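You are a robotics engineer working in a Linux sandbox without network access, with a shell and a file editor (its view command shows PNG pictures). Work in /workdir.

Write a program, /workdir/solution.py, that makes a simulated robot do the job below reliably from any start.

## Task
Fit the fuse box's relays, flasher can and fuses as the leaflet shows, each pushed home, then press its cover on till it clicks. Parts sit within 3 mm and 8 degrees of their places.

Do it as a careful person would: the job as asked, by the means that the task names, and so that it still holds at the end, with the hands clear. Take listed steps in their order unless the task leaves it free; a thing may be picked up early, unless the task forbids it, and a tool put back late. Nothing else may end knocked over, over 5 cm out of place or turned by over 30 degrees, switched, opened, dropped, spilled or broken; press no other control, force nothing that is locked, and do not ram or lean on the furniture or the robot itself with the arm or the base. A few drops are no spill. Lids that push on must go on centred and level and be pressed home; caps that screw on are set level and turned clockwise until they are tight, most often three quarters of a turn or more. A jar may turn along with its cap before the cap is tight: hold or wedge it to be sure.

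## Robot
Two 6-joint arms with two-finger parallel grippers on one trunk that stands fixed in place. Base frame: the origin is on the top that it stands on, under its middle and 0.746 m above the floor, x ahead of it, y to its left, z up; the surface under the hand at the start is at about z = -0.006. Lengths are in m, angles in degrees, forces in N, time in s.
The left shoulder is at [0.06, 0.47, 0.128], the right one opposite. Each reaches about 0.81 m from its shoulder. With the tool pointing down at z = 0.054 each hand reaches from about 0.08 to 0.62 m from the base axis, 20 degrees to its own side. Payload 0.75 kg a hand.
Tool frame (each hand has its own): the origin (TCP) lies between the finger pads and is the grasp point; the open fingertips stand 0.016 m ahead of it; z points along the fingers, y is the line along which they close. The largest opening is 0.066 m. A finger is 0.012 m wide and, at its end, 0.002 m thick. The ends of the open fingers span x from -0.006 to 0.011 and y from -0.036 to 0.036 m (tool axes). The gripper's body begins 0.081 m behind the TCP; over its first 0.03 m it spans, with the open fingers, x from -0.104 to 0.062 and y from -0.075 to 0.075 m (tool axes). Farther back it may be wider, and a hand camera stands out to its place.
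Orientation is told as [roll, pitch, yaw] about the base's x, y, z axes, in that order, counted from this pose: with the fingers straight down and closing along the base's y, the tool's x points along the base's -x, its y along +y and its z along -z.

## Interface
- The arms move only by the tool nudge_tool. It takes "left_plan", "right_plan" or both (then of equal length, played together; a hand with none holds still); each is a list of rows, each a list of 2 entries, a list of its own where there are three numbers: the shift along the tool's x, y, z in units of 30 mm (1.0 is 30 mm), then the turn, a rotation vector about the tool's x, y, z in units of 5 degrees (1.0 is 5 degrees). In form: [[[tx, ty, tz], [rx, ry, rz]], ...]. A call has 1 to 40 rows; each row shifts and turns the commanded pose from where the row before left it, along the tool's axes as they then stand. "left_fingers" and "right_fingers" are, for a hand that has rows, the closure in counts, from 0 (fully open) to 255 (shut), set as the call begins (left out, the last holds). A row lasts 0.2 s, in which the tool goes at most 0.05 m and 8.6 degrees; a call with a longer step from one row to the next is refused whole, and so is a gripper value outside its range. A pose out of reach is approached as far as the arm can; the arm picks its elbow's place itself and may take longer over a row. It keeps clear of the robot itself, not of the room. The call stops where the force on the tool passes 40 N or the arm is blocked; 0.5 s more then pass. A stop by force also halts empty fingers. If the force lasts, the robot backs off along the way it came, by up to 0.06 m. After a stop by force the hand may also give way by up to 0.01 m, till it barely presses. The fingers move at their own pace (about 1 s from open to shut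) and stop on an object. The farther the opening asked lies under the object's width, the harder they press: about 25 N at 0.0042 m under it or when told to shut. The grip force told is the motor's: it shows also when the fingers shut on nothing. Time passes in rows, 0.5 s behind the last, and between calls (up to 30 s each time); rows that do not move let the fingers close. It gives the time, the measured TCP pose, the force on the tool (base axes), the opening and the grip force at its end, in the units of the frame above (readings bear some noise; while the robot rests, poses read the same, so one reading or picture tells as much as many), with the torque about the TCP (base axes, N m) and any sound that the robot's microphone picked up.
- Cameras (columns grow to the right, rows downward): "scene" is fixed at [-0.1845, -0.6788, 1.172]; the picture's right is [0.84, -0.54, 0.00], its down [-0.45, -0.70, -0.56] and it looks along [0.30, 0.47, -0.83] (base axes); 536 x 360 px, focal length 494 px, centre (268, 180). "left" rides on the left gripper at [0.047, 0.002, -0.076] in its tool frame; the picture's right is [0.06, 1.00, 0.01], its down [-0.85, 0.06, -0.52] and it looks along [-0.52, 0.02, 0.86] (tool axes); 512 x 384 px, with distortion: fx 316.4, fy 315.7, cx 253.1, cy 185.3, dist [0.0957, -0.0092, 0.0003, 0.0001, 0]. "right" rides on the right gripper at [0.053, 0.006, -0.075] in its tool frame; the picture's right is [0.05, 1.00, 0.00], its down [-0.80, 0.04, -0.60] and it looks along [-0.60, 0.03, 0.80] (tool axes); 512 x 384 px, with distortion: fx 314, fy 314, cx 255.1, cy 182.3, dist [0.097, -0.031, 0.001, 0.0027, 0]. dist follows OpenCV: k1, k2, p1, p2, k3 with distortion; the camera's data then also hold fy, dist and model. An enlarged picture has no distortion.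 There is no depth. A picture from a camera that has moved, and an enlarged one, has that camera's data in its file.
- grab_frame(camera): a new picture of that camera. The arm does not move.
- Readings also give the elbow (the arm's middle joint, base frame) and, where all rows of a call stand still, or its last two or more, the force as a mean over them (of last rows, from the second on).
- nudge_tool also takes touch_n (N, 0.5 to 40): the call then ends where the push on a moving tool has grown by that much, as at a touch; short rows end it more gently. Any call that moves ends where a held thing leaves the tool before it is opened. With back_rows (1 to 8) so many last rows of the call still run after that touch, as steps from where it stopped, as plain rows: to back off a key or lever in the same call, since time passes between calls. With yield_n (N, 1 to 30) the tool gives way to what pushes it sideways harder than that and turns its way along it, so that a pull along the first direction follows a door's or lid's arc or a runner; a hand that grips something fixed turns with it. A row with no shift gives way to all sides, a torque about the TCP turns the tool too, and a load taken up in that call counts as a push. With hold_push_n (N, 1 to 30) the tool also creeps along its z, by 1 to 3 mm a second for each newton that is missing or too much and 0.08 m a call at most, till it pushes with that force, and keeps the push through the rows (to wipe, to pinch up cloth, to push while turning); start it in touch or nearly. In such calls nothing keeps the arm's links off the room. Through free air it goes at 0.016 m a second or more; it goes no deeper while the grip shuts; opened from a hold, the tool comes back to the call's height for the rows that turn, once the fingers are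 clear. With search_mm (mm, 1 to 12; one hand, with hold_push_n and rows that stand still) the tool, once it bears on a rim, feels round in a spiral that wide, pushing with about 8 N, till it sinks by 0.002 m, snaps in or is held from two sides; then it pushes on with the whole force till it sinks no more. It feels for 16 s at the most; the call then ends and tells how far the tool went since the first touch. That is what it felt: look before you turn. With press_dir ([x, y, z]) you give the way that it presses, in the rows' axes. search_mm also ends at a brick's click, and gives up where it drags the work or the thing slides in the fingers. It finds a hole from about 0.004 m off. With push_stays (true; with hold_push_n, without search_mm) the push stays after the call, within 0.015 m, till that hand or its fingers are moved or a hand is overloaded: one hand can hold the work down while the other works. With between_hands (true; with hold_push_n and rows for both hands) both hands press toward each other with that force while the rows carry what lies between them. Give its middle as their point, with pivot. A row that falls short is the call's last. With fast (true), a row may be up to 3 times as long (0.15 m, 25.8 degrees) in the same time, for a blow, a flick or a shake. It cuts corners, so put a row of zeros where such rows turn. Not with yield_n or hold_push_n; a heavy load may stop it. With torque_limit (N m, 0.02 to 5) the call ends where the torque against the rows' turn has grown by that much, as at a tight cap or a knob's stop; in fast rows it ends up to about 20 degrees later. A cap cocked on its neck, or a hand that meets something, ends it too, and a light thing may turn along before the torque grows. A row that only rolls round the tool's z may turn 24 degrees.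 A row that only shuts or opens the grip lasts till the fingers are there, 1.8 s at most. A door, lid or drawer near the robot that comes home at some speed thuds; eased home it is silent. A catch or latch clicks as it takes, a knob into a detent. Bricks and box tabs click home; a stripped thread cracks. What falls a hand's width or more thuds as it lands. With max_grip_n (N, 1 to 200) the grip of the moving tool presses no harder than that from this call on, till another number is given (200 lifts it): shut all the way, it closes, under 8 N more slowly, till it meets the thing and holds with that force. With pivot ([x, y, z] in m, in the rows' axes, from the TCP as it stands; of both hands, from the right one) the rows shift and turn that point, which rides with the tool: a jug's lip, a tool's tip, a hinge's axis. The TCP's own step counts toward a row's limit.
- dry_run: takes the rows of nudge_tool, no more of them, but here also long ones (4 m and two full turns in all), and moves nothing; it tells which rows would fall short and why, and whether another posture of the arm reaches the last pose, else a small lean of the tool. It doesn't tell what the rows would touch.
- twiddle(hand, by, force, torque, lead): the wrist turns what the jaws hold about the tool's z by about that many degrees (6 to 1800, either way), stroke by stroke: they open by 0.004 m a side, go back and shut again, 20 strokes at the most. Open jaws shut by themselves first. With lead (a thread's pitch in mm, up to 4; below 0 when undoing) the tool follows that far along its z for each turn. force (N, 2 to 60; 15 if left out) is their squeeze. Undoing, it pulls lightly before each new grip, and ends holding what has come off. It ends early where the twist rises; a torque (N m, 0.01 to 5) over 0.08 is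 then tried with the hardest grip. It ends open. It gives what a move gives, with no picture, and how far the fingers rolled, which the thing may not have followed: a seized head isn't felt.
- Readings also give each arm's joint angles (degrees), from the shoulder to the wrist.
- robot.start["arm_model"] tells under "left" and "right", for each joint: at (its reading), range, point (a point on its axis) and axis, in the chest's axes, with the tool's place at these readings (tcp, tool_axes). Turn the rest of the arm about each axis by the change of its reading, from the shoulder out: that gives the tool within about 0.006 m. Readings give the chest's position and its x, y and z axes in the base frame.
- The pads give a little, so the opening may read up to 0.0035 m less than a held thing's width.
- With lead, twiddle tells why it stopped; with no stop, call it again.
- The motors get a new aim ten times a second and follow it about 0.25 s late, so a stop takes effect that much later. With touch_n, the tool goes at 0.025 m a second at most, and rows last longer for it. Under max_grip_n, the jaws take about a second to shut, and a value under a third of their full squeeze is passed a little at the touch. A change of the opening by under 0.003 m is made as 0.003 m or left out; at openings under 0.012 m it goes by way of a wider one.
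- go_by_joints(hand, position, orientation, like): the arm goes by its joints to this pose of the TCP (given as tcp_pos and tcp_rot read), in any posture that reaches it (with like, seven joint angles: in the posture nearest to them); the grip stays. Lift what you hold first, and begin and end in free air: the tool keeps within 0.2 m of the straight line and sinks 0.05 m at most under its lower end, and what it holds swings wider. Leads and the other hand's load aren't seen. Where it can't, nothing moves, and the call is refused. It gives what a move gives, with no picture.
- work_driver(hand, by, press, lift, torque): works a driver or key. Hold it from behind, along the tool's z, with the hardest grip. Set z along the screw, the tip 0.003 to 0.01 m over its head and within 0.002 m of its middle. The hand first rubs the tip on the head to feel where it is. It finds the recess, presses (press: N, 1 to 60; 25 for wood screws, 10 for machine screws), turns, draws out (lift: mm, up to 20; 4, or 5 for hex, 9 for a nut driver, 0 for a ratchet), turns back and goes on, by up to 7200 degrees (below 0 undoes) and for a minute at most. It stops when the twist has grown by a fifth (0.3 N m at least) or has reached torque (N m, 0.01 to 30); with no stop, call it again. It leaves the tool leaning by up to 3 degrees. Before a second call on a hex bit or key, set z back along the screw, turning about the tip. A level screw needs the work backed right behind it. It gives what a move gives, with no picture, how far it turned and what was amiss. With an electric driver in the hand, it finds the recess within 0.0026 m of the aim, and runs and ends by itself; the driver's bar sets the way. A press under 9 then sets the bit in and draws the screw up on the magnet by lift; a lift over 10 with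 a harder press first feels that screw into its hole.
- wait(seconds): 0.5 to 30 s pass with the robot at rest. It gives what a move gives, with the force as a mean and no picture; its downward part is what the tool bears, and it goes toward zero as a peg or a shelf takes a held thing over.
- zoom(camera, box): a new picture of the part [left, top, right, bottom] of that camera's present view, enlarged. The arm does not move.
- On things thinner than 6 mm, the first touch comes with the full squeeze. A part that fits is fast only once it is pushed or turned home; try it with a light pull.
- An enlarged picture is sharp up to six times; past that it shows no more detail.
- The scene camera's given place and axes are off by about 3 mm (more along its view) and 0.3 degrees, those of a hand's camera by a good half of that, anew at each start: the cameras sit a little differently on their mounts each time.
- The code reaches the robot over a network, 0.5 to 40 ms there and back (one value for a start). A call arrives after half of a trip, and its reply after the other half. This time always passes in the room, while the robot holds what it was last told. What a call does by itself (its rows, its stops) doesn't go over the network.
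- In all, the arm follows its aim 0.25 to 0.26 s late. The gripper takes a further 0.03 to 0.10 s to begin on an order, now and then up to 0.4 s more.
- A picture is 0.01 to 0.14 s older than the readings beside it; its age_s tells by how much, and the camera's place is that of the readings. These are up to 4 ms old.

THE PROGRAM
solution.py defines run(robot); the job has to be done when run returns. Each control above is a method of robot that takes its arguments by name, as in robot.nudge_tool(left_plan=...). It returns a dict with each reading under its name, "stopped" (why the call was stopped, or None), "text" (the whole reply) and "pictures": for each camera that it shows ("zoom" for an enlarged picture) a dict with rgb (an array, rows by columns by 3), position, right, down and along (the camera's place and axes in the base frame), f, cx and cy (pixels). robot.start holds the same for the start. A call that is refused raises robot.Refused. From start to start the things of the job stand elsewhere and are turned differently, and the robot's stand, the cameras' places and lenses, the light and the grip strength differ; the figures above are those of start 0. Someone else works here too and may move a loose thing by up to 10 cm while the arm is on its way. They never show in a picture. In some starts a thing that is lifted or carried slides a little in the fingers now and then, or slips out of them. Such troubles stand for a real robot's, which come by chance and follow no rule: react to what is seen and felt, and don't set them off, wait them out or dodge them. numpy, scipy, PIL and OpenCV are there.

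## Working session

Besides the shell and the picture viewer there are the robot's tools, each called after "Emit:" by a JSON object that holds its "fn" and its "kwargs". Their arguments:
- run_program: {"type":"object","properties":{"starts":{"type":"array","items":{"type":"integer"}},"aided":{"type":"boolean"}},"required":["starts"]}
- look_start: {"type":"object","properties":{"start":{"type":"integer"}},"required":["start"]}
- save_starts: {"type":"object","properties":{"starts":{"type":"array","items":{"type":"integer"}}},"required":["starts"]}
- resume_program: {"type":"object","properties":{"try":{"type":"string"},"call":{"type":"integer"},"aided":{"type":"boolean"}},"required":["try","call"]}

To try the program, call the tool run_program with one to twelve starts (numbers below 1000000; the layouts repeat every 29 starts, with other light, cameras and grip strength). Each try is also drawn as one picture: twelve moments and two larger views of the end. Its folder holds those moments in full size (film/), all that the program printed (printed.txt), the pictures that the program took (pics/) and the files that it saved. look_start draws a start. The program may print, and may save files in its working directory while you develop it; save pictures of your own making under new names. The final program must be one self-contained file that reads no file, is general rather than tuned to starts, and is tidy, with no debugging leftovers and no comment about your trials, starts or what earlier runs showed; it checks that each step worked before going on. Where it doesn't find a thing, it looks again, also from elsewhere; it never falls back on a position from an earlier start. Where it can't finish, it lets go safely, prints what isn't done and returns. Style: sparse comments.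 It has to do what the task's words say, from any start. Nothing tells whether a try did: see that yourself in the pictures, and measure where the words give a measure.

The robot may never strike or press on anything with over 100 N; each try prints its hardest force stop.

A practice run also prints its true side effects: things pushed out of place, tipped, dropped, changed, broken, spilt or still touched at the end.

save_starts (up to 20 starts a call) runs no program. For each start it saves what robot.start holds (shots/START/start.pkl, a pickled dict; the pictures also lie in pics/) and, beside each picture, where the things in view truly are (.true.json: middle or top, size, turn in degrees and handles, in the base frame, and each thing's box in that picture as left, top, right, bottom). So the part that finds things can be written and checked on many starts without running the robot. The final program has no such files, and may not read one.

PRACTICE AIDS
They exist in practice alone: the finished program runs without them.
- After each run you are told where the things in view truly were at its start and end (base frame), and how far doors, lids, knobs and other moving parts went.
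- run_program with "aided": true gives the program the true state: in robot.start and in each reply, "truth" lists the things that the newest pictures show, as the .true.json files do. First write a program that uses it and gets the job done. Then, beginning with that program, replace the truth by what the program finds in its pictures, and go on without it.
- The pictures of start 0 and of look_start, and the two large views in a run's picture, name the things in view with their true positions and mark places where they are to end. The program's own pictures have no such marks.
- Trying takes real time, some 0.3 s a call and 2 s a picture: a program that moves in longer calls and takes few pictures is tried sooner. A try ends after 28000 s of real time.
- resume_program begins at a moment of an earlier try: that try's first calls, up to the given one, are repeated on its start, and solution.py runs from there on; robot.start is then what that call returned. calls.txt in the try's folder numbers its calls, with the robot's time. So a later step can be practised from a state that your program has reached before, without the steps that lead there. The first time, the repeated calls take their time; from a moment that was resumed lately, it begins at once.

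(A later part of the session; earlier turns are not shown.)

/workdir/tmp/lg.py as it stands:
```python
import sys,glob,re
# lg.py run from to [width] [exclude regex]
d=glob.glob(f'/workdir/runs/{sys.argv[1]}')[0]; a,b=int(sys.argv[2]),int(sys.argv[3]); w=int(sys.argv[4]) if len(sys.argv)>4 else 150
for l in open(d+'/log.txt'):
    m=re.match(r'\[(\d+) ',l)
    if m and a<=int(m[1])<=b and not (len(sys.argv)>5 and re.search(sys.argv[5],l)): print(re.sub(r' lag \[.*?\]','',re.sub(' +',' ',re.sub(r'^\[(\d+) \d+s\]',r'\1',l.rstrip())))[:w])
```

Emit:
{"fn": "run_program", "kwargs": {"starts": [331,332,333,334,335,336,337,338,339,340,341,342], "aided": true}}

```text
start 331: the program ran to its end; ended at 934 s after 682 calls; force stops 0; side effects: none; picture: runs/034_start331/film.png
truly, at the start (base frame, m): fuse box middle [0.272, -0.035, 0.012], turned 85.0 degrees; red fuse middle [0.175, -0.069, 0.002], turned 34.0 degrees; yellow fuse middle [0.425, 0.309, 0.002], turned 83.0 degrees; yellow fuse middle [0.119, 0.049, 0.002], turned 134.0 degrees; green fuse middle [0.359, 0.271, 0.002], turned 168.0 degrees; blue fuse middle [0.288, 0.098, 0.002], turned -9.0 degrees; orange fuse middle [0.49, 0.09, 0.002], turned -106.0 degrees; green fuse middle [0.188, 0.094, 0.002], turned -12.0 degrees; yellow fuse middle [0.415, 0.101, 0.002], turned 133.0 degrees; orange fuse middle [0.13, 0.279, 0.002], turned 158.0 degrees; black relay middle [0.418, -0.181, 0.011], turned 180.0 degrees; white relay middle [0.476, -0.159, 0.011], turned 127.0 degrees; black relay middle [0.122, -0.129, 0.011], turned -88.0 degrees; flasher can middle [0.48, -0.046, 0.012], turned -88.0 degrees; black relay middle [0.154, -0.349, 0.011], turned -125.0 degrees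; fuse box cover middle [0.388, -0.044, 0.027], turned -97.0 degrees
truly, at the end (base frame, m): fuse box middle [0.27, -0.039, 0.012], turned 85.0 degrees; red fuse middle [0.284, -0.119, 0.031], turned 85.0 degrees; yellow fuse middle [0.296, 0.018, 0.031], turned 85.0 degrees; green fuse middle [0.289, -0.061, 0.031], turned 85.0 degrees; blue fuse middle [0.291, -0.041, 0.031], turned 85.0 degrees; orange fuse middle [0.293, -0.022, 0.031], turned 85.0 degrees; green fuse middle [0.294, -0.002, 0.031], turned 85.0 degrees; yellow fuse middle [0.286, -0.1, 0.031], turned 85.0 degrees; orange fuse middle [0.298, 0.037, 0.031], turned -95.0 degrees; black relay middle [0.247, -0.037, 0.033], turned -95.0 degrees; white relay middle [0.243, -0.075, 0.033], turned 85.0 degrees; black relay middle [0.24, -0.112, 0.033], turned 85.0 degrees; flasher can middle [0.249, 0.0, 0.036], turned -95.0 degrees; black relay middle [0.253, 0.037, 0.033], turned -95.0 degrees; fuse box cover middle [0.27, -0.039, 0.046], turned -95.0 degrees; routing fork middle [0.341, 0.444, 0.033], turned -100.0 degrees
Done: all parts are pushed home and the cover has clicked on.

start 332: the program ran to its end; ended at 990 s after 761 calls; force stops 0; side effects: none; picture: runs/034_start332/film.png
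truly, at the start (base frame, m): fuse box middle [0.201, 0.026, 0.01], turned -25.0 degrees; red fuse middle [0.052, 0.13, 0.0], turned -66.0 degrees; yellow fuse middle [0.448, 0.23, 0.0], turned -146.0 degrees; yellow fuse middle [0.126, 0.188, 0.0], turned 77.0 degrees; green fuse middle [0.193, 0.195, 0.0], turned -156.0 degrees; blue fuse middle [0.491, 0.139, 0.0], turned -121.0 degrees; orange fuse middle [0.447, 0.158, 0.0], turned 37.0 degrees; green fuse middle [0.35, 0.339, 0.0], turned 8.0 degrees; yellow fuse middle [0.112, 0.262, 0.0], turned -45.0 degrees; black relay middle [0.185, -0.098, 0.01], turned 27.0 degrees; white relay middle [0.356, -0.243, 0.01], turned -39.0 degrees; black relay middle [0.04, -0.162, 0.01], turned 28.0 degrees; flasher can middle [0.347, -0.154, 0.01], turned -16.0 degrees; black relay middle [0.213, -0.343, 0.01], turned -61.0 degrees; fuse box cover middle [0.389, -0.01, 0.026], turned -95.0 degrees; routing fork middle [0.402, 0.437, 0.031], turned -108.0 degrees
truly, at the end (base frame, m): fuse box middle [0.204, 0.02, 0.01], turned -26.0 degrees; red fuse middle [0.12, 0.035, 0.03], turned -26.0 degrees; yellow fuse middle [0.139, 0.026, 0.03], turned 154.0 degrees; yellow fuse middle [0.25, -0.028, 0.031], turned 154.0 degrees; green fuse middle [0.176, 0.008, 0.03], turned 154.0 degrees; blue fuse middle [0.194, -0.001, 0.03], turned 154.0 degrees; orange fuse middle [0.269, -0.037, 0.03], turned 154.0 degrees; green fuse middle [0.232, -0.019, 0.03], turned 154.0 degrees; yellow fuse middle [0.157, 0.017, 0.03], turned 154.0 degrees; orange fuse middle [0.213, -0.01, 0.03], turned 154.0 degrees; black relay middle [0.144, 0.076, 0.033], turned -26.0 degrees; white relay middle [0.18, 0.059, 0.033], turned -26.0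 degrees; black relay middle [0.286, 0.008, 0.032], turned -26.0 degrees; flasher can middle [0.251, 0.026, 0.035], turned -26.0 degrees; black relay middle [0.215, 0.042, 0.032], turned -26.0 degrees; fuse box cover middle [0.204, 0.02, 0.046], turned 154.0 degrees
Setback: the fuse slid in the fingers.
Setback: the fuse slid in the fingers.
Setback: the fuse isn't where it lay.
Setback: stopped in row 1 (right hand): the held thing left the tool.
Done: all parts are pushed home and the cover has clicked on.

start 333: the program ran to its end; ended at 1037 s after 741 calls; force stops 0; side effects: none; picture: runs/034_start333/film.png
truly, at the start (base frame, m): fuse box middle [0.292, -0.022, 0.013], turned -93.0 degrees; red fuse middle [0.42, 0.243, 0.002], turned -58.0 degrees; yellow fuse middle [0.131, -0.035, 0.002], turned 23.0 degrees; yellow fuse middle [0.523, 0.002, 0.002], turned 141.0 degrees; green fuse middle [0.284, 0.285, 0.002], turned -103.0 degrees; blue fuse middle [0.571, 0.061, 0.002], turned 59.0 degrees; orange fuse middle [0.14, 0.177, 0.002], turned -118.0 degrees; green fuse middle [0.124, 0.038, 0.002], turned -157.0 degrees; yellow fuse middle [0.476, 0.177, 0.002], turned -114.0 degrees; orange fuse middle [0.177, 0.27, 0.002], turned -163.0 degrees; black relay middle [0.345, -0.359, 0.012], turned 138.0 degrees; white relay middle [0.392, -0.194, 0.012], turned -167.0 degrees; black relay middle [0.174, -0.16, 0.012], turned 89.0 degrees; flasher can middle [0.476, -0.154, 0.012], turned 76.0 degrees; black relay middle [0.465, -0.238, 0.012], turned 60.0 degrees; fuse box cover middle [0.42, -0.046, 0.028], turned -103.0 degrees
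truly, at the end (base frame, m): fuse box middle [0.291, -0.026, 0.013], turned -93.0 degrees; red fuse middle [0.507, 0.267, 0.002], turned -57.0 degrees; yellow fuse middle [0.272, 0.034, 0.032], turned 87.0 degrees; yellow fuse middle [0.272, 0.015, 0.032], turned -93.0 degrees; green fuse middle [0.267, -0.064, 0.031], turned 87.0 degrees; blue fuse middle [0.269, -0.025, 0.031], turned 87.0 degrees; orange fuse middle [0.268, -0.044, 0.031], turned -93.0 degrees; green fuse middle [0.271, -0.005, 0.031], turned 87.0 degrees; yellow fuse middle [0.266, -0.083, 0.031], turned -93.0 degrees; orange fuse middle [0.266, -0.103, 0.031], turned 87.0 degrees; black relay middle [0.318, 0.048, 0.033], turned -93.0 degrees; white relay middle [0.316, 0.01, 0.033], turned -93.0 degrees; black relay middle [0.31, -0.102, 0.034], turned 87.0 degrees; flasher can middle [0.313, -0.064, 0.036], turned 87.0 degrees; black relay middle [0.315, -0.027, 0.034], turned 87.0 degrees; fuse box cover middle [0.419, -0.046, 0.028], turned -104.0 degrees
Setback: the fuse isn't where it lay.
Setback: no hand can take the fuse where it lies.
Setback: no hand can take the fuse where it lies.
Setback: no hand can take the fuse where it lies.
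Setback: no hand can take the fuse where it lies.
Setback: no hand can take the fuse where it lies.
Setback: no hand can take the fuse where it lies.
Setback: no hand can take the fuse where it lies.
Setback: no hand can take the fuse where it lies.
Setback: no hand can take the fuse where it lies.
Setback: no hand can take the fuse where it lies.
Setback: no hand can take the fuse where it lies.
Not done: seats 6 are empty (1 to 5 take relays and can), and the cover is off.

start 334: the program ran to its end; ended at 1244 s after 923 calls; force stops 0; side effects: none; picture: runs/034_start334/film.png
truly, at the start (base frame, m): fuse box middle [0.245, -0.028, 0.012], turned -87.0 degrees; red fuse middle [0.376, 0.079, 0.002], turned -152.0 degrees; yellow fuse middle [0.244, 0.264, 0.002], turned 134.0 degrees; yellow fuse middle [0.485, 0.188, 0.002], turned 51.0 degrees; green fuse middle [0.412, 0.146, 0.002], turned -52.0 degrees; blue fuse middle [0.076, 0.0, 0.002], turned 105.0 degrees; orange fuse middle [0.404, 0.228, 0.002], turned -62.0 degrees; green fuse middle [0.108, 0.144, 0.002], turned -157.0 degrees; yellow fuse middle [0.216, 0.319, 0.002], turned 45.0 degrees; orange fuse middle [0.449, 0.072, 0.002], turned -68.0 degrees; black relay middle [0.419, -0.273, 0.011], turned -73.0 degrees; white relay middle [0.114, -0.277, 0.011], turned -23.0 degrees; black relay middle [0.063, -0.096, 0.011], turned -92.0 degrees; flasher can middle [0.133, -0.066, 0.012], turned -98.0 degrees; fuse box cover middle [0.373, -0.076, 0.028], turned -91.0 degrees; fuse block middle [0.268, 0.158, 0.008], turned -93.0 degrees
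truly, at the end (base frame, m): fuse box middle [0.245, -0.029, 0.012], turned -86.0 degrees; red fuse middle [0.217, 0.05, 0.032], turned -86.0 degrees; yellow fuse middle [0.227, -0.091, 0.032], turned -86.0 degrees; yellow fuse middle [0.22, 0.009, 0.032], turned -86.0 degrees; green fuse middle [0.225, -0.071, 0.032], turned -86.0 degrees; blue fuse middle [0.222, -0.031, 0.032], turned 94.0 degrees; orange fuse middle [0.228, -0.111, 0.032], turned -86.0 degrees; green fuse middle [0.221, -0.011, 0.032], turned -86.0 degrees; orange fuse middle [0.224, -0.051, 0.032], turned 94.0 degrees; black relay middle [0.268, -0.028, 0.034], turned -86.0 degrees; white relay middle [0.266, 0.01, 0.034], turned -86.0 degrees; black relay middle [0.274, -0.104, 0.034], turned 94.0 degrees; flasher can middle [0.271, -0.066, 0.036], turned 94.0 degrees; black relay middle [0.263, 0.049, 0.034], turned -86.0 degrees; fuse box cover middle [0.245, -0.029, 0.048], turned 94.0 degrees; routing fork middle [0.256, 0.42, 0.033], turned -88.0 degrees
Setback: the right arm fell short.
Done: all parts are pushed home and the cover has clicked on.

start 335: the program ran to its end; ended at 974 s after 696 calls; force stops 0; side effects: none; picture: runs/034_start335/film.png
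truly, at the start (base frame, m): fuse box middle [0.263, 0.07, 0.011], turned -83.0 degrees; red fuse middle [0.008, 0.181, 0.0], turned 125.0 degrees; yellow fuse middle [0.457, 0.202, 0.0], turned 82.0 degrees; yellow fuse middle [0.266, 0.389, 0.0], turned -129.0 degrees; green fuse middle [0.1, 0.085, 0.0], turned -143.0 degrees; blue fuse middle [0.454, 0.258, 0.0], turned -53.0 degrees; orange fuse middle [0.178, 0.375, 0.0], turned -34.0 degrees; green fuse middle [0.402, 0.41, 0.0], turned -71.0 degrees; yellow fuse middle [0.475, 0.138, 0.0], turned 24.0 degrees; orange fuse middle [0.146, 0.165, 0.0], turned -68.0 degrees; black relay middle [0.042, -0.157, 0.01], turned 61.0 degrees; white relay middle [0.18, -0.092, 0.01], turned -57.0 degrees; flasher can middle [0.174, -0.169, 0.01], turned 32.0 degrees; black relay middle [0.169, 0.08, 0.01], turned -129.0 degrees; fuse box cover middle [0.384, 0.065, 0.026], turned -83.0 degrees; green connector holder middle [0.29, 0.497, 0.025], turned 14.0 degrees
truly, at the end (base frame, m): fuse box middle [0.262, 0.072, 0.011], turned -83.0 degrees; red fuse middle [0.23, 0.149, 0.03], turned 97.0 degrees; yellow fuse middle [0.232, 0.129, 0.03], turned 97.0 degrees; yellow fuse middle [0.248, 0.009, 0.03], turned 97.0 degrees; green fuse middle [0.237, 0.089, 0.03], turned -83.0 degrees; blue fuse middle [0.24, 0.069, 0.03], turned -83.0 degrees; orange fuse middle [0.242, 0.049, 0.03], turned -83.0 degrees; green fuse middle [0.245, 0.029, 0.03], turned 97.0 degrees; yellow fuse middle [0.235, 0.109, 0.03], turned 97.0 degrees; orange fuse middle [0.25, -0.011, 0.03], turned 97.0 degrees; black relay middle [0.286, 0.075, 0.032], turned -83.0 degrees; white relay middle [0.281, 0.113, 0.032], turned -83.0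 degrees; black relay middle [0.295, -0.002, 0.032], turned -83.0 degrees; flasher can middle [0.291, 0.036, 0.035], turned -83.0 degrees; black relay middle [0.276, 0.151, 0.032], turned -83.0 degrees; fuse box cover middle [0.262, 0.072, 0.046], turned 97.0 degrees
Done: all parts are pushed home and the cover has clicked on.

start 336: the program ran to its end; ended at 1185 s after 868 calls; force stops 0; side effects: none; picture: runs/034_start336/film.png
truly, at the start (base frame, m): fuse box middle [0.282, -0.239, 0.012], turned -158.0 degrees; red fuse middle [0.309, 0.065, 0.001], turned -2.0 degrees; yellow fuse middle [0.445, -0.055, 0.001], turned -175.0 degrees; yellow fuse middle [0.229, 0.012, 0.001], turned 15.0 degrees; blue fuse middle [0.034, -0.135, 0.001], turned 95.0 degrees; orange fuse middle [0.378, 0.101, 0.001], turned 172.0 degrees; green fuse middle [0.383, -0.067, 0.001], turned -111.0 degrees; orange fuse middle [0.075, 0.028, 0.001], turned 127.0 degrees; black relay middle [0.277, -0.374, 0.011], turned 149.0 degrees; white relay middle [0.265, -0.546, 0.011], turned -71.0 degrees; black relay middle [0.507, -0.402, 0.011], turned -159.0 degrees; flasher can middle [0.538, -0.467, 0.012], turned -143.0 degrees; black relay middle [0.365, -0.339, 0.011], turned -162.0 degrees; fuse box cover middle [0.464, -0.245, 0.028], turned 96.0 degrees; fuse block middle [0.272, -0.063, 0.007], turned -76.0 degrees; relay block middle [0.373, -0.483, 0.007], turned -84.0 degrees
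truly, at the end (base frame, m): fuse box middle [0.276, -0.244, 0.012], turned -157.0 degrees; red fuse middle [0.344, -0.191, 0.032], turned -157.0 degrees; yellow fuse middle [0.21, -0.247, 0.032], turned -157.0 degrees; yellow fuse middle [0.305, -0.207, 0.032], turned -157.0 degrees; green fuse middle [0.286, -0.215, 0.032], turned -157.0 degrees; blue fuse middle [0.267, -0.223, 0.032], turned -157.0 degrees; orange fuse middle [0.191, -0.255, 0.032], turned -157.0 degrees; green fuse middle [0.229, -0.239, 0.032], turned -157.0 degrees; yellow fuse middle [0.324, -0.199, 0.032], turned -157.0 degrees; orange fuse middle [0.248, -0.231, 0.032], turned -157.0 degrees; black relay middle [0.285, -0.266, 0.034], turned 23.0 degrees; white relay middle [0.322, -0.251, 0.035], turned 23.0 degrees; black relay middle [0.212, -0.296, 0.034], turned 23.0 degrees; flasher can middle [0.249, -0.282, 0.037], turned 23.0 degrees; black relay middle [0.358, -0.235, 0.035], turned 23.0 degrees; fuse box cover middle [0.276, -0.244, 0.048], turned -157.0 degrees
Setback: the relay isn't where it lay.
Done: all parts are pushed home and the cover has clicked on.

start 337: the program ran to its end; ended at 943 s after 676 calls; force stops 0; side effects: none; picture: runs/034_start337/film.png
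truly, at the start (base frame, m): fuse box middle [0.125, 0.029, 0.008], turned -84.0 degrees; red fuse middle [0.365, 0.208, -0.003], turned -112.0 degrees; yellow fuse middle [0.06, 0.349, -0.003], turned 94.0 degrees; yellow fuse middle [0.22, 0.066, -0.003], turned -177.0 degrees; green fuse middle [0.377, 0.057, -0.003], turned -171.0 degrees; blue fuse middle [0.347, 0.12, -0.003], turned -92.0 degrees; orange fuse middle [0.268, 0.121, -0.003], turned -58.0 degrees; green fuse middle [0.084, 0.222, -0.003], turned -10.0 degrees; yellow fuse middle [0.308, 0.221, -0.003], turned -3.0 degrees; orange fuse middle [0.17, 0.324, -0.003], turned 79.0 degrees; black relay middle [0.041, -0.259, 0.007], turned -178.0 degrees; white relay middle [0.02, -0.106, 0.007], turned -110.0 degrees; black relay middle [0.305, -0.31, 0.007], turned -39.0 degrees; flasher can middle [0.261, -0.009, 0.007], turned -76.0 degrees; black relay middle [0.324, 0.046, 0.007], turned -149.0 degrees; fuse box cover middle [0.367, -0.124, 0.023], turned 85.0 degrees
truly, at the end (base frame, m): fuse box middle [0.125, 0.025, 0.008], turned -82.0 degrees; red fuse middle [0.093, 0.1, 0.027], turned -82.0 degrees; yellow fuse middle [0.096, 0.08, 0.027], turned 98.0 degrees; green fuse middle [0.108, -0.017, 0.026], turned 98.0 degrees; blue fuse middle [0.103, 0.022, 0.026], turned 98.0 degrees; green fuse middle [0.1, 0.041, 0.026], turned 98.0 degrees; yellow fuse middle [0.098, 0.061, 0.026], turned 98.0 degrees; orange fuse middle [0.106, 0.003, 0.027], turned 98.0 degrees; black relay middle [0.147, 0.028, 0.028], turned -82.0 degrees; white relay middle [0.142, 0.065, 0.029], turned -82.0 degrees; black relay middle [0.158, -0.046, 0.028], turned -82.0 degrees; flasher can middle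 [0.153, -0.009, 0.031], turned -82.0 degrees; black relay middle [0.137, 0.102, 0.028], turned -82.0 degrees; fuse box cover middle [0.125, 0.025, 0.042], turned 98.0 degrees; routing fork middle [0.238, 0.392, 0.029], turned -54.0 degrees; green connector holder middle [0.291, 0.43, 0.02], turned 36.0 degrees
Done: all parts are pushed home and the cover has clicked on.

start 338: the program ran to its end; ended at 1009 s after 711 calls; force stops 0; side effects: none; picture: runs/034_start338/film.png
truly, at the start (base frame, m): fuse box middle [0.203, -0.176, 0.008], turned -85.0 degrees; red fuse middle [0.355, -0.244, -0.002], turned -52.0 degrees; yellow fuse middle [0.155, 0.162, -0.002], turned -17.0 degrees; yellow fuse middle [0.472, -0.001, -0.002], turned 162.0 degrees; green fuse middle [0.088, 0.019, -0.002], turned 177.0 degrees; blue fuse middle [0.338, 0.178, -0.002], turned -67.0 degrees; orange fuse middle [0.175, -0.014, -0.002], turned 14.0 degrees; green fuse middle [0.416, -0.002, -0.002], turned -43.0 degrees; yellow fuse middle [0.286, -0.094, -0.002], turned 168.0 degrees; orange fuse middle [0.416, 0.16, -0.002], turned -50.0 degrees; black relay middle [0.467, -0.397, 0.008], turned -65.0 degrees; white relay middle [0.22, -0.426, 0.008], turned 97.0 degrees; black relay middle [0.282, -0.159, 0.008], turned -70.0 degrees; flasher can middle [0.327, -0.097, 0.008], turned 155.0 degrees; black relay middle [0.128, -0.3, 0.008], turned -127.0 degrees; fuse box cover middle [0.43, -0.182, 0.023], turned -81.0 degrees
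truly, at the end (base frame, m): fuse box middle [0.2, -0.181, 0.008], turned -83.0 degrees; red fuse middle [0.17, -0.107, 0.027], turned -83.0 degrees; yellow fuse middle [0.174, -0.145, 0.027], turned -83.0 degrees; yellow fuse middle [0.173, -0.126, 0.027], turned -83.0 degrees; green fuse middle [0.177, -0.164, 0.027], turned -83.0 degrees; blue fuse middle [0.179, -0.184, 0.027], turned -83.0 degrees; orange fuse middle [0.181, -0.203, 0.027], turned -83.0 degrees; green fuse middle [0.183, -0.222, 0.027], turned 97.0 degrees; yellow fuse middle [0.186, -0.242, 0.028], turned -83.0 degrees; orange fuse middle [0.188, -0.261, 0.027], turned -83.0 degrees; black relay middle [0.232, -0.252, 0.029], turned 97.0 degrees; white relay middle [0.218, -0.142, 0.029], turned 97.0 degrees; black relay middle [0.215, -0.105, 0.029], turned 97.0 degrees; flasher can middle [0.227, -0.216, 0.032], turned 97.0 degrees; black relay middle [0.223, -0.179, 0.029], turned 97.0 degrees; fuse box cover middle [0.2, -0.181, 0.042], turned 97.0 degrees
Setback: the relay isn't where it lay.
Done: all parts are pushed home and the cover has clicked on.

start 339: the program ran to its end; ended at 967 s after 717 calls; force stops 0; side effects: none; picture: runs/034_start339/film.png
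truly, at the start (base frame, m): fuse box middle [0.196, -0.102, 0.01], turned 150.0 degrees; red fuse middle [0.197, 0.051, 0.0], turned -104.0 degrees; yellow fuse middle [0.086, 0.041, 0.0], turned -49.0 degrees; yellow fuse middle [0.353, 0.034, 0.0], turned 87.0 degrees; green fuse middle [0.239, 0.215, 0.0], turned -34.0 degrees; blue fuse middle [0.348, 0.229, 0.0], turned -87.0 degrees; orange fuse middle [0.472, -0.2, 0.0], turned 66.0 degrees; green fuse middle [0.434, 0.143, 0.0], turned -126.0 degrees; yellow fuse middle [0.476, -0.086, 0.0], turned 179.0 degrees; orange fuse middle [0.071, 0.144, 0.0], turned -108.0 degrees; black relay middle [0.398, -0.356, 0.009], turned -84.0 degrees; white relay middle [0.103, -0.327, 0.009], turned -177.0 degrees; black relay middle [0.4, -0.291, 0.009], turned 58.0 degrees; flasher can middle [0.286, -0.412, 0.01], turned -112.0 degrees; black relay middle [0.133, -0.219, 0.009], turned -62.0 degrees; fuse box cover middle [0.372, -0.116, 0.025], turned -81.0 degrees
truly, at the end (base frame, m): fuse box middle [0.194, -0.104, 0.01], turned 150.0 degrees; red fuse middle [0.272, -0.125, 0.029], turned 150.0 degrees; yellow fuse middle [0.255, -0.115, 0.029], turned 150.0 degrees; yellow fuse middle [0.238, -0.105, 0.029], turned 150.0 degrees; green fuse middle [0.171, -0.066, 0.029], turned 150.0 degrees; blue fuse middle [0.204, -0.085, 0.029], turned 150.0 degrees; orange fuse middle [0.137, -0.045, 0.029], turned -30.0 degrees; green fuse middle [0.221, -0.096, 0.029], turned 150.0 degrees; yellow fuse middle [0.154, -0.055, 0.029], turned -30.0 degrees; orange fuse middle [0.187, -0.076, 0.03], turned 150.0 degrees; black relay middle [0.246, -0.162, 0.031], turned 150.0 degrees; white relay middle [0.214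, -0.144, 0.032], turned 150.0 degrees; black relay middle [0.118, -0.086, 0.032], turned 150.0 degrees; flasher can middle [0.149, -0.106, 0.034], turned -30.0 degrees; black relay middle [0.182, -0.124, 0.031], turned 150.0 degrees; fuse box cover middle [0.194, -0.104, 0.045], turned -30.0 degrees
Done: all parts are pushed home and the cover has clicked on.

start 340: the program ran to its end; ended at 942 s after 684 calls; force stops 0; side effects: none; picture: runs/034_start340/film.png
truly, at the start (base frame, m): fuse box middle [0.232, 0.008, 0.005], turned -98.0 degrees; red fuse middle [0.428, 0.281, -0.005], turned -137.0 degrees; yellow fuse middle [0.154, 0.18, -0.005], turned -71.0 degrees; yellow fuse middle [0.111, 0.045, -0.005], turned 58.0 degrees; green fuse middle [0.359, 0.354, -0.005], turned 28.0 degrees; blue fuse middle [0.124, 0.094, -0.005], turned -50.0 degrees; orange fuse middle [0.442, 0.12, -0.005], turned -79.0 degrees; green fuse middle [0.277, 0.34, -0.005], turned 14.0 degrees; yellow fuse middle [0.077, 0.237, -0.005], turned -160.0 degrees; orange fuse middle [0.389, 0.157, -0.005], turned 107.0 degrees; black relay middle [0.081, -0.102, 0.004], turned 52.0 degrees; white relay middle [0.312, -0.268, 0.004], turned -85.0 degrees; black relay middle [0.372, -0.181, 0.004], turned -9.0 degrees; flasher can middle [0.096, -0.249, 0.005], turned 178.0 degrees; black relay middle [0.174, -0.302, 0.004], turned -23.0 degrees; fuse box cover middle [0.352, -0.005, 0.021], turned -100.0 degrees
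truly, at the end (base frame, m): fuse box middle [0.23, 0.007, 0.005], turned -97.0 degrees; red fuse middle [0.218, 0.091, 0.025], turned 83.0 degrees; yellow fuse middle [0.201, -0.051, 0.025], turned -97.0 degrees; yellow fuse middle [0.216, 0.07, 0.025], turned 83.0 degrees; green fuse middle [0.203, -0.031, 0.025], turned -97.0 degrees; blue fuse middle [0.208, 0.01, 0.025], turned -97.0 degrees; orange fuse middle [0.206, -0.011, 0.025], turned -97.0 degrees; green fuse middle [0.211, 0.03, 0.025], turned -97.0 degrees; yellow fuse middle [0.213, 0.05, 0.025], turned -97.0 degrees; orange fuse middle [0.198, -0.071, 0.025], turned -97.0 degrees; black relay middle [0.264, 0.081, 0.027], turned -97.0 degrees; white relay middle [0.259, 0.042, 0.028], turned -97.0 degrees; black relay middle [0.245, -0.074, 0.028], turned 83.0 degrees; flasher can middle [0.25, -0.035, 0.03], turned -97.0 degrees; black relay middle [0.254, 0.004, 0.027], turned -97.0 degrees; fuse box cover middle [0.23, 0.007, 0.041], turned 83.0 degrees
Setback: the fuse slid in the fingers.
Done: all parts are pushed home and the cover has clicked on.

start 341: the program ran to its end; ended at 933 s after 700 calls; force stops 0; side effects: none; picture: runs/034_start341/film.png
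truly, at the start (base frame, m): fuse box middle [0.293, 0.019, 0.007], turned -81.0 degrees; yellow fuse middle [0.351, 0.367, -0.004], turned 141.0 degrees; green fuse middle [0.466, 0.303, -0.004], turned -10.0 degrees; orange fuse middle [0.129, 0.04, -0.004], turned -180.0 degrees; green fuse middle [0.394, 0.247, -0.004], turned 51.0 degrees; black relay middle [0.445, -0.08, 0.006], turned -92.0 degrees; white relay middle [0.065, -0.074, 0.006], turned -144.0 degrees; black relay middle [0.313, -0.256, 0.006], turned -104.0 degrees; flasher can middle [0.423, -0.143, 0.007], turned -78.0 degrees; black relay middle [0.315, -0.14, 0.019], turned 90.0 degrees; fuse box cover middle [0.405, 0.06, 0.022], turned -80.0 degrees; fuse block middle [0.272, 0.244, 0.002], turned 97.0 degrees; relay block middle [0.315, -0.169, 0.002], turned -90.0 degrees; green connector holder middle [0.272, 0.446, 0.019], turned 3.0 degrees; routing fork middle [0.206, 0.442, 0.028], turned -87.0 degrees; fuse box leaflet middle [0.625, -0.01, 0.128], turned -90.0 degrees
truly, at the end (base frame, m): fuse box middle [0.291, 0.022, 0.007], turned -81.0 degrees; yellow fuse middle [0.279, -0.042, 0.026], turned 99.0 degrees; yellow fuse middle [0.259, 0.078, 0.027], turned 99.0 degrees; green fuse middle [0.275, -0.022, 0.026], turned 99.0 degrees; blue fuse middle [0.269, 0.018, 0.026], turned -81.0 degrees; orange fuse middle [0.272, -0.002, 0.026], turned -81.0 degrees; green fuse middle [0.265, 0.038, 0.026], turned 99.0 degrees; yellow fuse middle [0.262, 0.058, 0.027], turned -81.0 degrees; orange fuse middle [0.282, -0.062, 0.026], turned 99.0 degrees; black relay middle [0.315, 0.026, 0.029], turned -81.0 degrees; white relay middle [0.308, 0.064, 0.029], turned -81.0 degrees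; black relay middle [0.327, -0.05, 0.028], turned 99.0 degrees; flasher can middle [0.321, -0.012, 0.031], turned -81.0 degrees; black relay middle [0.302, 0.102, 0.028], turned -81.0 degrees; fuse box cover middle [0.291, 0.022, 0.042], turned 100.0 degrees; routing fork middle [0.206, 0.442, 0.028], turned -87.0 degrees
Done: all parts are pushed home and the cover has clicked on.

start 342: the program ran to its end; ended at 1138 s after 816 calls; force stops 0; side effects: none; picture: runs/034_start342/film.png
truly, at the start (base frame, m): fuse box middle [0.169, 0.035, 0.008], turned -90.0 degrees; red fuse middle [0.273, 0.12, -0.002], turned 157.0 degrees; yellow fuse middle [0.147, 0.221, -0.002], turned 72.0 degrees; yellow fuse middle [0.355, 0.156, -0.002], turned -2.0 degrees; green fuse middle [0.294, 0.04, -0.002], turned -62.0 degrees; blue fuse middle [0.332, 0.331, -0.002], turned -51.0 degrees; orange fuse middle [0.465, 0.23, -0.002], turned 2.0 degrees; green fuse middle [0.159, 0.369, -0.002], turned 13.0 degrees; yellow fuse middle [0.418, 0.294, -0.002], turned 36.0 degrees; orange fuse middle [0.426, 0.154, -0.002], turned -17.0 degrees; black relay middle [0.118, -0.184, 0.007], turned -123.0 degrees; white relay middle [0.258, -0.049, 0.007], turned -71.0 degrees; black relay middle [0.402, -0.17, 0.007], turned 110.0 degrees; flasher can middle [0.254, -0.268, 0.008], turned -170.0 degrees; black relay middle [0.09, -0.288, 0.007], turned 21.0 degrees; fuse box cover middle [0.413, 0.002, 0.023], turned -83.0 degrees
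truly, at the end (base frame, m): fuse box middle [0.169, 0.032, 0.008], turned -89.0 degrees; red fuse middle [0.146, 0.11, 0.027], turned 91.0 degrees; yellow fuse middle [0.148, 0.091, 0.027], turned -89.0 degrees; yellow fuse middle [0.147, 0.071, 0.027], turned -89.0 degrees; green fuse middle [0.148, 0.052, 0.027], turned -89.0 degrees; blue fuse middle [0.148, 0.032, 0.027], turned -89.0 degrees; orange fuse middle [0.148, 0.012, 0.027], turned -89.0 degrees; green fuse middle [0.148, -0.007, 0.027], turned -89.0 degrees; yellow fuse middle [0.149, -0.027, 0.027], turned 91.0 degrees; orange fuse middle [0.149, -0.046, 0.027], turned -89.0 degrees; black relay middle [0.192, 0.032, 0.029], turned -89.0 degrees; white relay middle [0.192, 0.07, 0.029], turned -89.0 degrees; black relay middle [0.191, 0.107, 0.03], turned -89.0 degrees; flasher can middle [0.192, -0.005, 0.031], turned -89.0 degrees; black relay middle [0.193, -0.042, 0.029], turned -89.0 degrees; fuse box cover middle [0.169, 0.032, 0.043], turned 91.0 degrees
Setback: the fuse slid in the fingers.
Done: all parts are pushed home and the cover has clicked on.
```

```bash
cd /workdir && grep -n "SETBACK" runs/034_start333/log.txt | head -3; n=$(grep "isn't where" runs/034_start333/log.txt | head -1 | sed 's/\[\([0-9]*\) .*/\1/'); python tmp/lg.py 034_start333 $((n-4)) $((n+25)) 200 'xxxx' | head -50; grep -i "sheet\|leaflet" runs/034_start333/log.txt | head -5 | cut -c1-250
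```

```text
270:[377 535s] SETBACK the fuse isn't where it lay
280:[386 542s] SETBACK no hand can take the fuse where it lies
282:[388 548s] SETBACK no hand can take the fuse where it lies
374 v141 374 pre 0.71 0.70 [ 0.9 -1.7 -4. -1.7 0.2 0.1] -3.7
375 v142 375 foam 6846
375 crowding 0.0 0.0
377 v143 377 pre 0.16 0.24 [ 0.8 -0.2 -0.2 0.5 0.1 -1. ] -0.2
377 SETBACK the fuse isn't where it lay
381 === SEAT 5 fuse checkpoint 381
381 search [0.42 0.25] 0.15 1 {'fuse'}
383 v144 383 box 0.72 n239 [-0.5 -0.1 -0.1 -0. 0. -0.1]
384 id fuse 0.5795 0.3751 9 0.0 0 [0.2 0.31 0.63] True False 1.00 -1 <>
384 v145 384 none [471.05 390.95 6.3 ] <>
385 v146 385 none [373.05 400.95 6.3 ] <>
386 id fuse 0.7171 0.5767 38 0.0 0 [0.79 0.25 0.21] True True 0.06 -9 <red fuse 10>
386 v147 386 fuse 0.72 [507.28 276.82 1.99] hue 4 0.41 <red fuse 10>
386 tint 6
386 SETBACK no hand can take the fuse where it lies
388 === SEAT 5 fuse checkpoint 388
388 SETBACK no hand can take the fuse where it lies
390 === SEAT 5 fuse checkpoint 390
390 SETBACK no hand can take the fuse where it lies
392 === SEAT 6 fuse checkpoint 392
392 plan right side 1.2 0.0 [1. 0. 0.] [0. 0. 1.] [137.49 -32.44 2.09] {('l', 'head'): (0.0, None), ('r', 'head'): (0.2, None)}
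395 v148 395 pre 0.74 0.79 [-0.6 2.6 -3.1 -0.5 2.1 0.4] -3.4
396 v149 396 foam 0
396 crowding 0.0 0.0
398 v150 398 pre 0.72 0.64 [ 0.8 -0.8 -2.1 -0.5 0.5 0.2] -2.1
400 in right err [-0.05 0.88 1.71 0.21 -0.11 -0.11] F [0.8 0.2 5.9] gap 0.0352
401 grip side 0.0248 0.0263
[39 87s] v018 39 sheet 0.76
```

```bash
cd /workdir && cat src/e_room.py; cat tmp/fake.py | head -60
```

```text
# ---------------------------------------------------------------- getting about

MAST = np.array([(0, 0, 0.015, 0.05), (0, 0, 0.055, 0.041)]
                + [(-0.012 - 0.15 * t, 0, 0.095 + 0.47 * t, 0.023) for t in np.linspace(0, 1, 20)])
# The robot keeps its fingertips, reckoned wide open, out of these balls round its feet.
FEET = np.array([(0, 0, 0.025, 0.061)] + [(*place[:2], z, 0.121) for place in SHOULDER.values() for z in (0.025, 0.06)])
CLUTTER = 0.07  # height of the loose things on the table
LANE = 0.43  # half the width of the table that this job takes up
SPAN = 0.585  # half the width of the robot's stand; beyond both there may be furniture
MARGIN = 0.015


class Room:
    """What the arms have to keep clear of, and ways round it."""

    def __init__(self):
        self.table = self.middle = 0.0
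        self.leaflet = None
        self.dice = np.random.default_rng(0)

    def from_stands(self, points, foot, lane):
        """Distance from leaflets that may lean back from this x on, beyond a lane round this job's place."""
        x, y, z = np.moveaxis(points - [foot, self.middle, self.table], -1, 0)
        return np.max([0.5 * z - 0.87 * x, z - 0.27, lane - np.abs(y)], axis=0)

    def clearance(self, arm, q, other=None, loaded=False):
        """Least distance of the arm, its fingertips aside, from the room, from itself and from the other arm."""
        balls, n = arm.balls(q), len(HAND_BALLS)
        points = np.concatenate([balls, arm.carried(q)], -2) if loaded else balls
        spheres = MAST if other is None else np.r_[MAST, np.c_[arm.other.balls(other), BALL_RADII]]
        gaps = (norm(points[..., None, :] - spheres[:, :3]) - spheres[:, 3]).min(-1)
        if self.leaflet is None:
            gaps = np.minimum(gaps, self.from_stands(points, 0.44, -np.inf))
        else:
            gaps = np.min([gaps, self.from_stands(points, 0.44, LANE), distance_from(*self.leaflet, points)], axis=0)
        gaps -= np.pad(BALL_RADII, (0, gaps.shape[-1] - len(BALL_RADII)))
        low = balls[..., 3:-2, 2] - BALL_RADII[3:-2] - self.table - CLUTTER / 2
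        own = norm(balls[..., :n, None, :] - balls[..., None, -7:, :]) - BALL_RADII[:n, None] - BALL_RADII[-7:]
        return np.min([gaps.min(-1), low.min(-1), own.min((-1, -2))], axis=0)

    def berth(self, arm, q):
        """Distance from the places beside this job's, where the arm goes only to fetch something."""
        balls = arm.balls(q)
        furniture = np.maximum(SPAN - np.abs(balls[..., 1]), LANE - np.abs(balls[..., 1] - self.middle))
        return (np.minimum(self.from_stands(balls, 0.22, LANE), furniture) - BALL_RADII).min(-1)

    def spacious(self, arm, q):
        return (self.clearance(arm, q) > 2 * MARGIN) & (self.berth(arm, q) > MARGIN) & (self.headroom(arm, q) > 0.01)

    def headroom(self, arm, q):
        """Height of the hand and its load over the loose things."""
        body = (arm.balls(q)[..., 2] - BALL_RADII)[..., :len(HAND_BALLS)]
        return np.minimum(arm.carried(q)[..., 2].min(-1), body.min(-1)) - self.table - CLUTTER

    def detours(self, arm, goal):
        """Lists of postures to pass on the way to a goal, the plainest first; a load isn't swung wide."""
        for arch in (0, 0.02, 0.04, 0.07) if arm.load else ():
            yield list(arm.beeline(goal, arch))
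        for attempt in range(400):
            spread = min(attempt / 40, 1.5) * np.array([15, 12, 12, 10, 15, 40])
            lift = min(attempt, 8) * np.array([0, -1.5, 0, 0, 1.5, 0])
            yield [arm.q + t * (goal - arm.q) + lift + spread * self.dice.normal(size=6)
                   for t in ((), (0.5,), (0.15, 0.85))[attempt and 2 - attempt % 2]]

    def travel(self, arm, goal, gap=None):
        """Moves by the joints, straight if that is clear and else by way of other postures."""
        def room(q):
            return np.array([self.clearance(arm, q, arm.other.q, True),
                             self.headroom(arm, q) + MARGIN, self.berth(arm, q) / 4 + MARGIN])

        def clear(a, b):
            path = np.linspace(a, b, 3 + int(np.abs(a - b).max() / 2.5))
            allowed = [room(end[None]) - 0.003 + 0.0005 * np.abs(path - end).max(1) for end in (arm.q, goal)]
            return np.all(room(path) >= np.minimum(np.min(allowed, axis=0), MARGIN))

        if self.headroom(arm, arm.q) > -0.01:
            arm.regain()
        if self.clearance(arm, goal, arm.other.q) < min(self.clearance(arm, goal), MARGIN) - 1e-6 and not arm.other.load:
            self.park(arm.other)
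        for attempt, vias in enumerate(self.detours(arm, goal)):
            route = [arm.q, *np.clip(np.reshape(vias, (-1, 6)), JOINT_LOW, JOINT_HIGH), goal]
            if all(clear(a, b) for a, b in zip(route, route[1:])):
                ease = min(0.3, 2.0 / max(np.abs(goal - route[-2])[:3].max(), 1))
                if attempt > 3: log("travel attempts", attempt)  #dbg
                return arm.steer(route[1:-1] + [goal + ease * (route[-2] - goal), goal], gap)
            if attempt == 12 and not arm.other.load and not self.parked(arm.other):
                self.park(arm.other)
        raise Trouble(f"no clear way for the {arm.side} arm")

    def above(self, arm, T, bulk=None, least=0.05):
        """A pose over T that clears the loose things, leaning outward if the arm needs that to reach it."""
        tip, bulk = apply(T, TIP), arm.bulk if bulk is None else bulk
        outward = unit(np.cross(tip - SHOULDER[arm.side], Z))
        for lean in (0, 5, 10, 15, 20, -5, -10, -20):
            P = turn(outward * lean, tip) @ T
            P = shift(Z * max(self.table + CLUTTER + 0.005 - apply(P, bulk)[:, 2].min(), least)) @ P
            if within_range(arm.joints(P)):
                return P

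    def strain(self, arm, poses):
        """How awkward these tool poses are for an arm: 0 is easy, infinite is impossible."""
        q = np.array([arm.joints(T) for T in poses if T is not None])
        if len(q) < len(poses) or not within_range(q) or np.ptp(q, axis=0).max() > 60:
            return np.inf
        room = self.clearance(arm, q).min()
        edge = np.minimum(q - JOINT_LOW, JOINT_HIGH - q).min(0)
        _, wrist, axes = chain(arm.side, q)
        tips = np.vstack([wrist + axes @ (TIP + [0, y, HAND]) for y in (-0.035, 0.035)])
        cramped = np.interp((norm(tips[:, None] - FEET[:, :3]) - FEET[:, 3]).min() / MM, (-10, 0, 6), (15, 6, 0))
        cramped += np.inf if room < 0.002 else 2 * max(1 - room / 0.025, 0)
        return cramped + np.clip(1 - edge / [5, 5, 20, 5, 8, 8], 0, 1).sum()

    def rest(self, arm):
        side = np.sign(SHOULDER[arm.side][1])
        return arm.joints(pose(rot(Z * -30 * side) @ DOWN, (0.26, 0.35 * side, 0.22)))

    def parked(self, arm):
        return np.abs(arm.q - self.rest(arm))[:5].max() < 8

    def park(self, arm):
        if not self.parked(arm):
            goal = self.rest(arm)
            goal[5] = np.clip(arm.q[5], -100, 100)
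            self.travel(arm, goal, None if arm.load else WIDE)

    def viewpoints(self, arm, target, distance, sights, spot=-0.2):
        """Clear postures in which the camera sees the target along one of these lines of sight."""
        ray = arm.mount[:3, :3] @ unit([0, spot, 1])
        found = []
        for sight, yaw in itertools.product(sights, range(0, 360, 20)):
            axes = swing(-Z, sight) @ rot(Z * yaw) @ DOWN @ swing(ray, Z)
            q = arm.joints(pose(axes, target - axes @ (arm.mount[:3, 3] + ray * distance)))
            if within_range(q) and abs(q[3]) < 80:
                found.append(q)
        found = np.reshape(found, (-1, 6))
        return found[self.spacious(arm, found)]

    def visit(self, arm, target, distances, sights, spot=-0.2):
        """Goes to the nearest such posture; False where there is none."""
        for distance in distances:
            found = self.viewpoints(arm, target, distance, sights, spot)
            if len(found):
                self.travel(arm, found[norm((found - arm.q) * [1, 1, 1, 1, 1, 0.5]).argmin()], WIDE)
                return True
        return False


def sight_lines(tilts, headings=range(0, 360, 45)):
    return [rot(Z * h) @ rot(-Y * tilt) @ -Z for tilt in tilts for h in (headings if tilt else [0])]


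exec(open('/workdir/tmp/off.py').read())
def cps(run): return sorted(glob.glob(f'/workdir/runs/{run}/cp*.pkl'),key=lambda p:int(p.split('cp')[-1][:-4]))
def load(path):
    S=pickle.load(open(path,'rb')); job=Job.__new__(Job)
    job.arms=[Arm.__new__(Arm),Arm.__new__(Arm)]; job.arms[0].other,job.arms[1].other=job.arms[::-1]
    job.room,job.box=Room(),Box(); job.stock=Stock(job.room,job.arms,job.box); job.planner=Planner(job.room,job.arms,job.box,job.stock)
    job.hands=Hands(job.room,job.arms,job.stock,job.planner)
    for n,o in members(job).items(): o.__dict__.update({k:unflat(v) for k,v in S[n].items()})
    for a,l in zip(job.arms,S['lens']): a.lens=dict(l,rgb=np.zeros((384,512,3),np.uint8))
    return job
```

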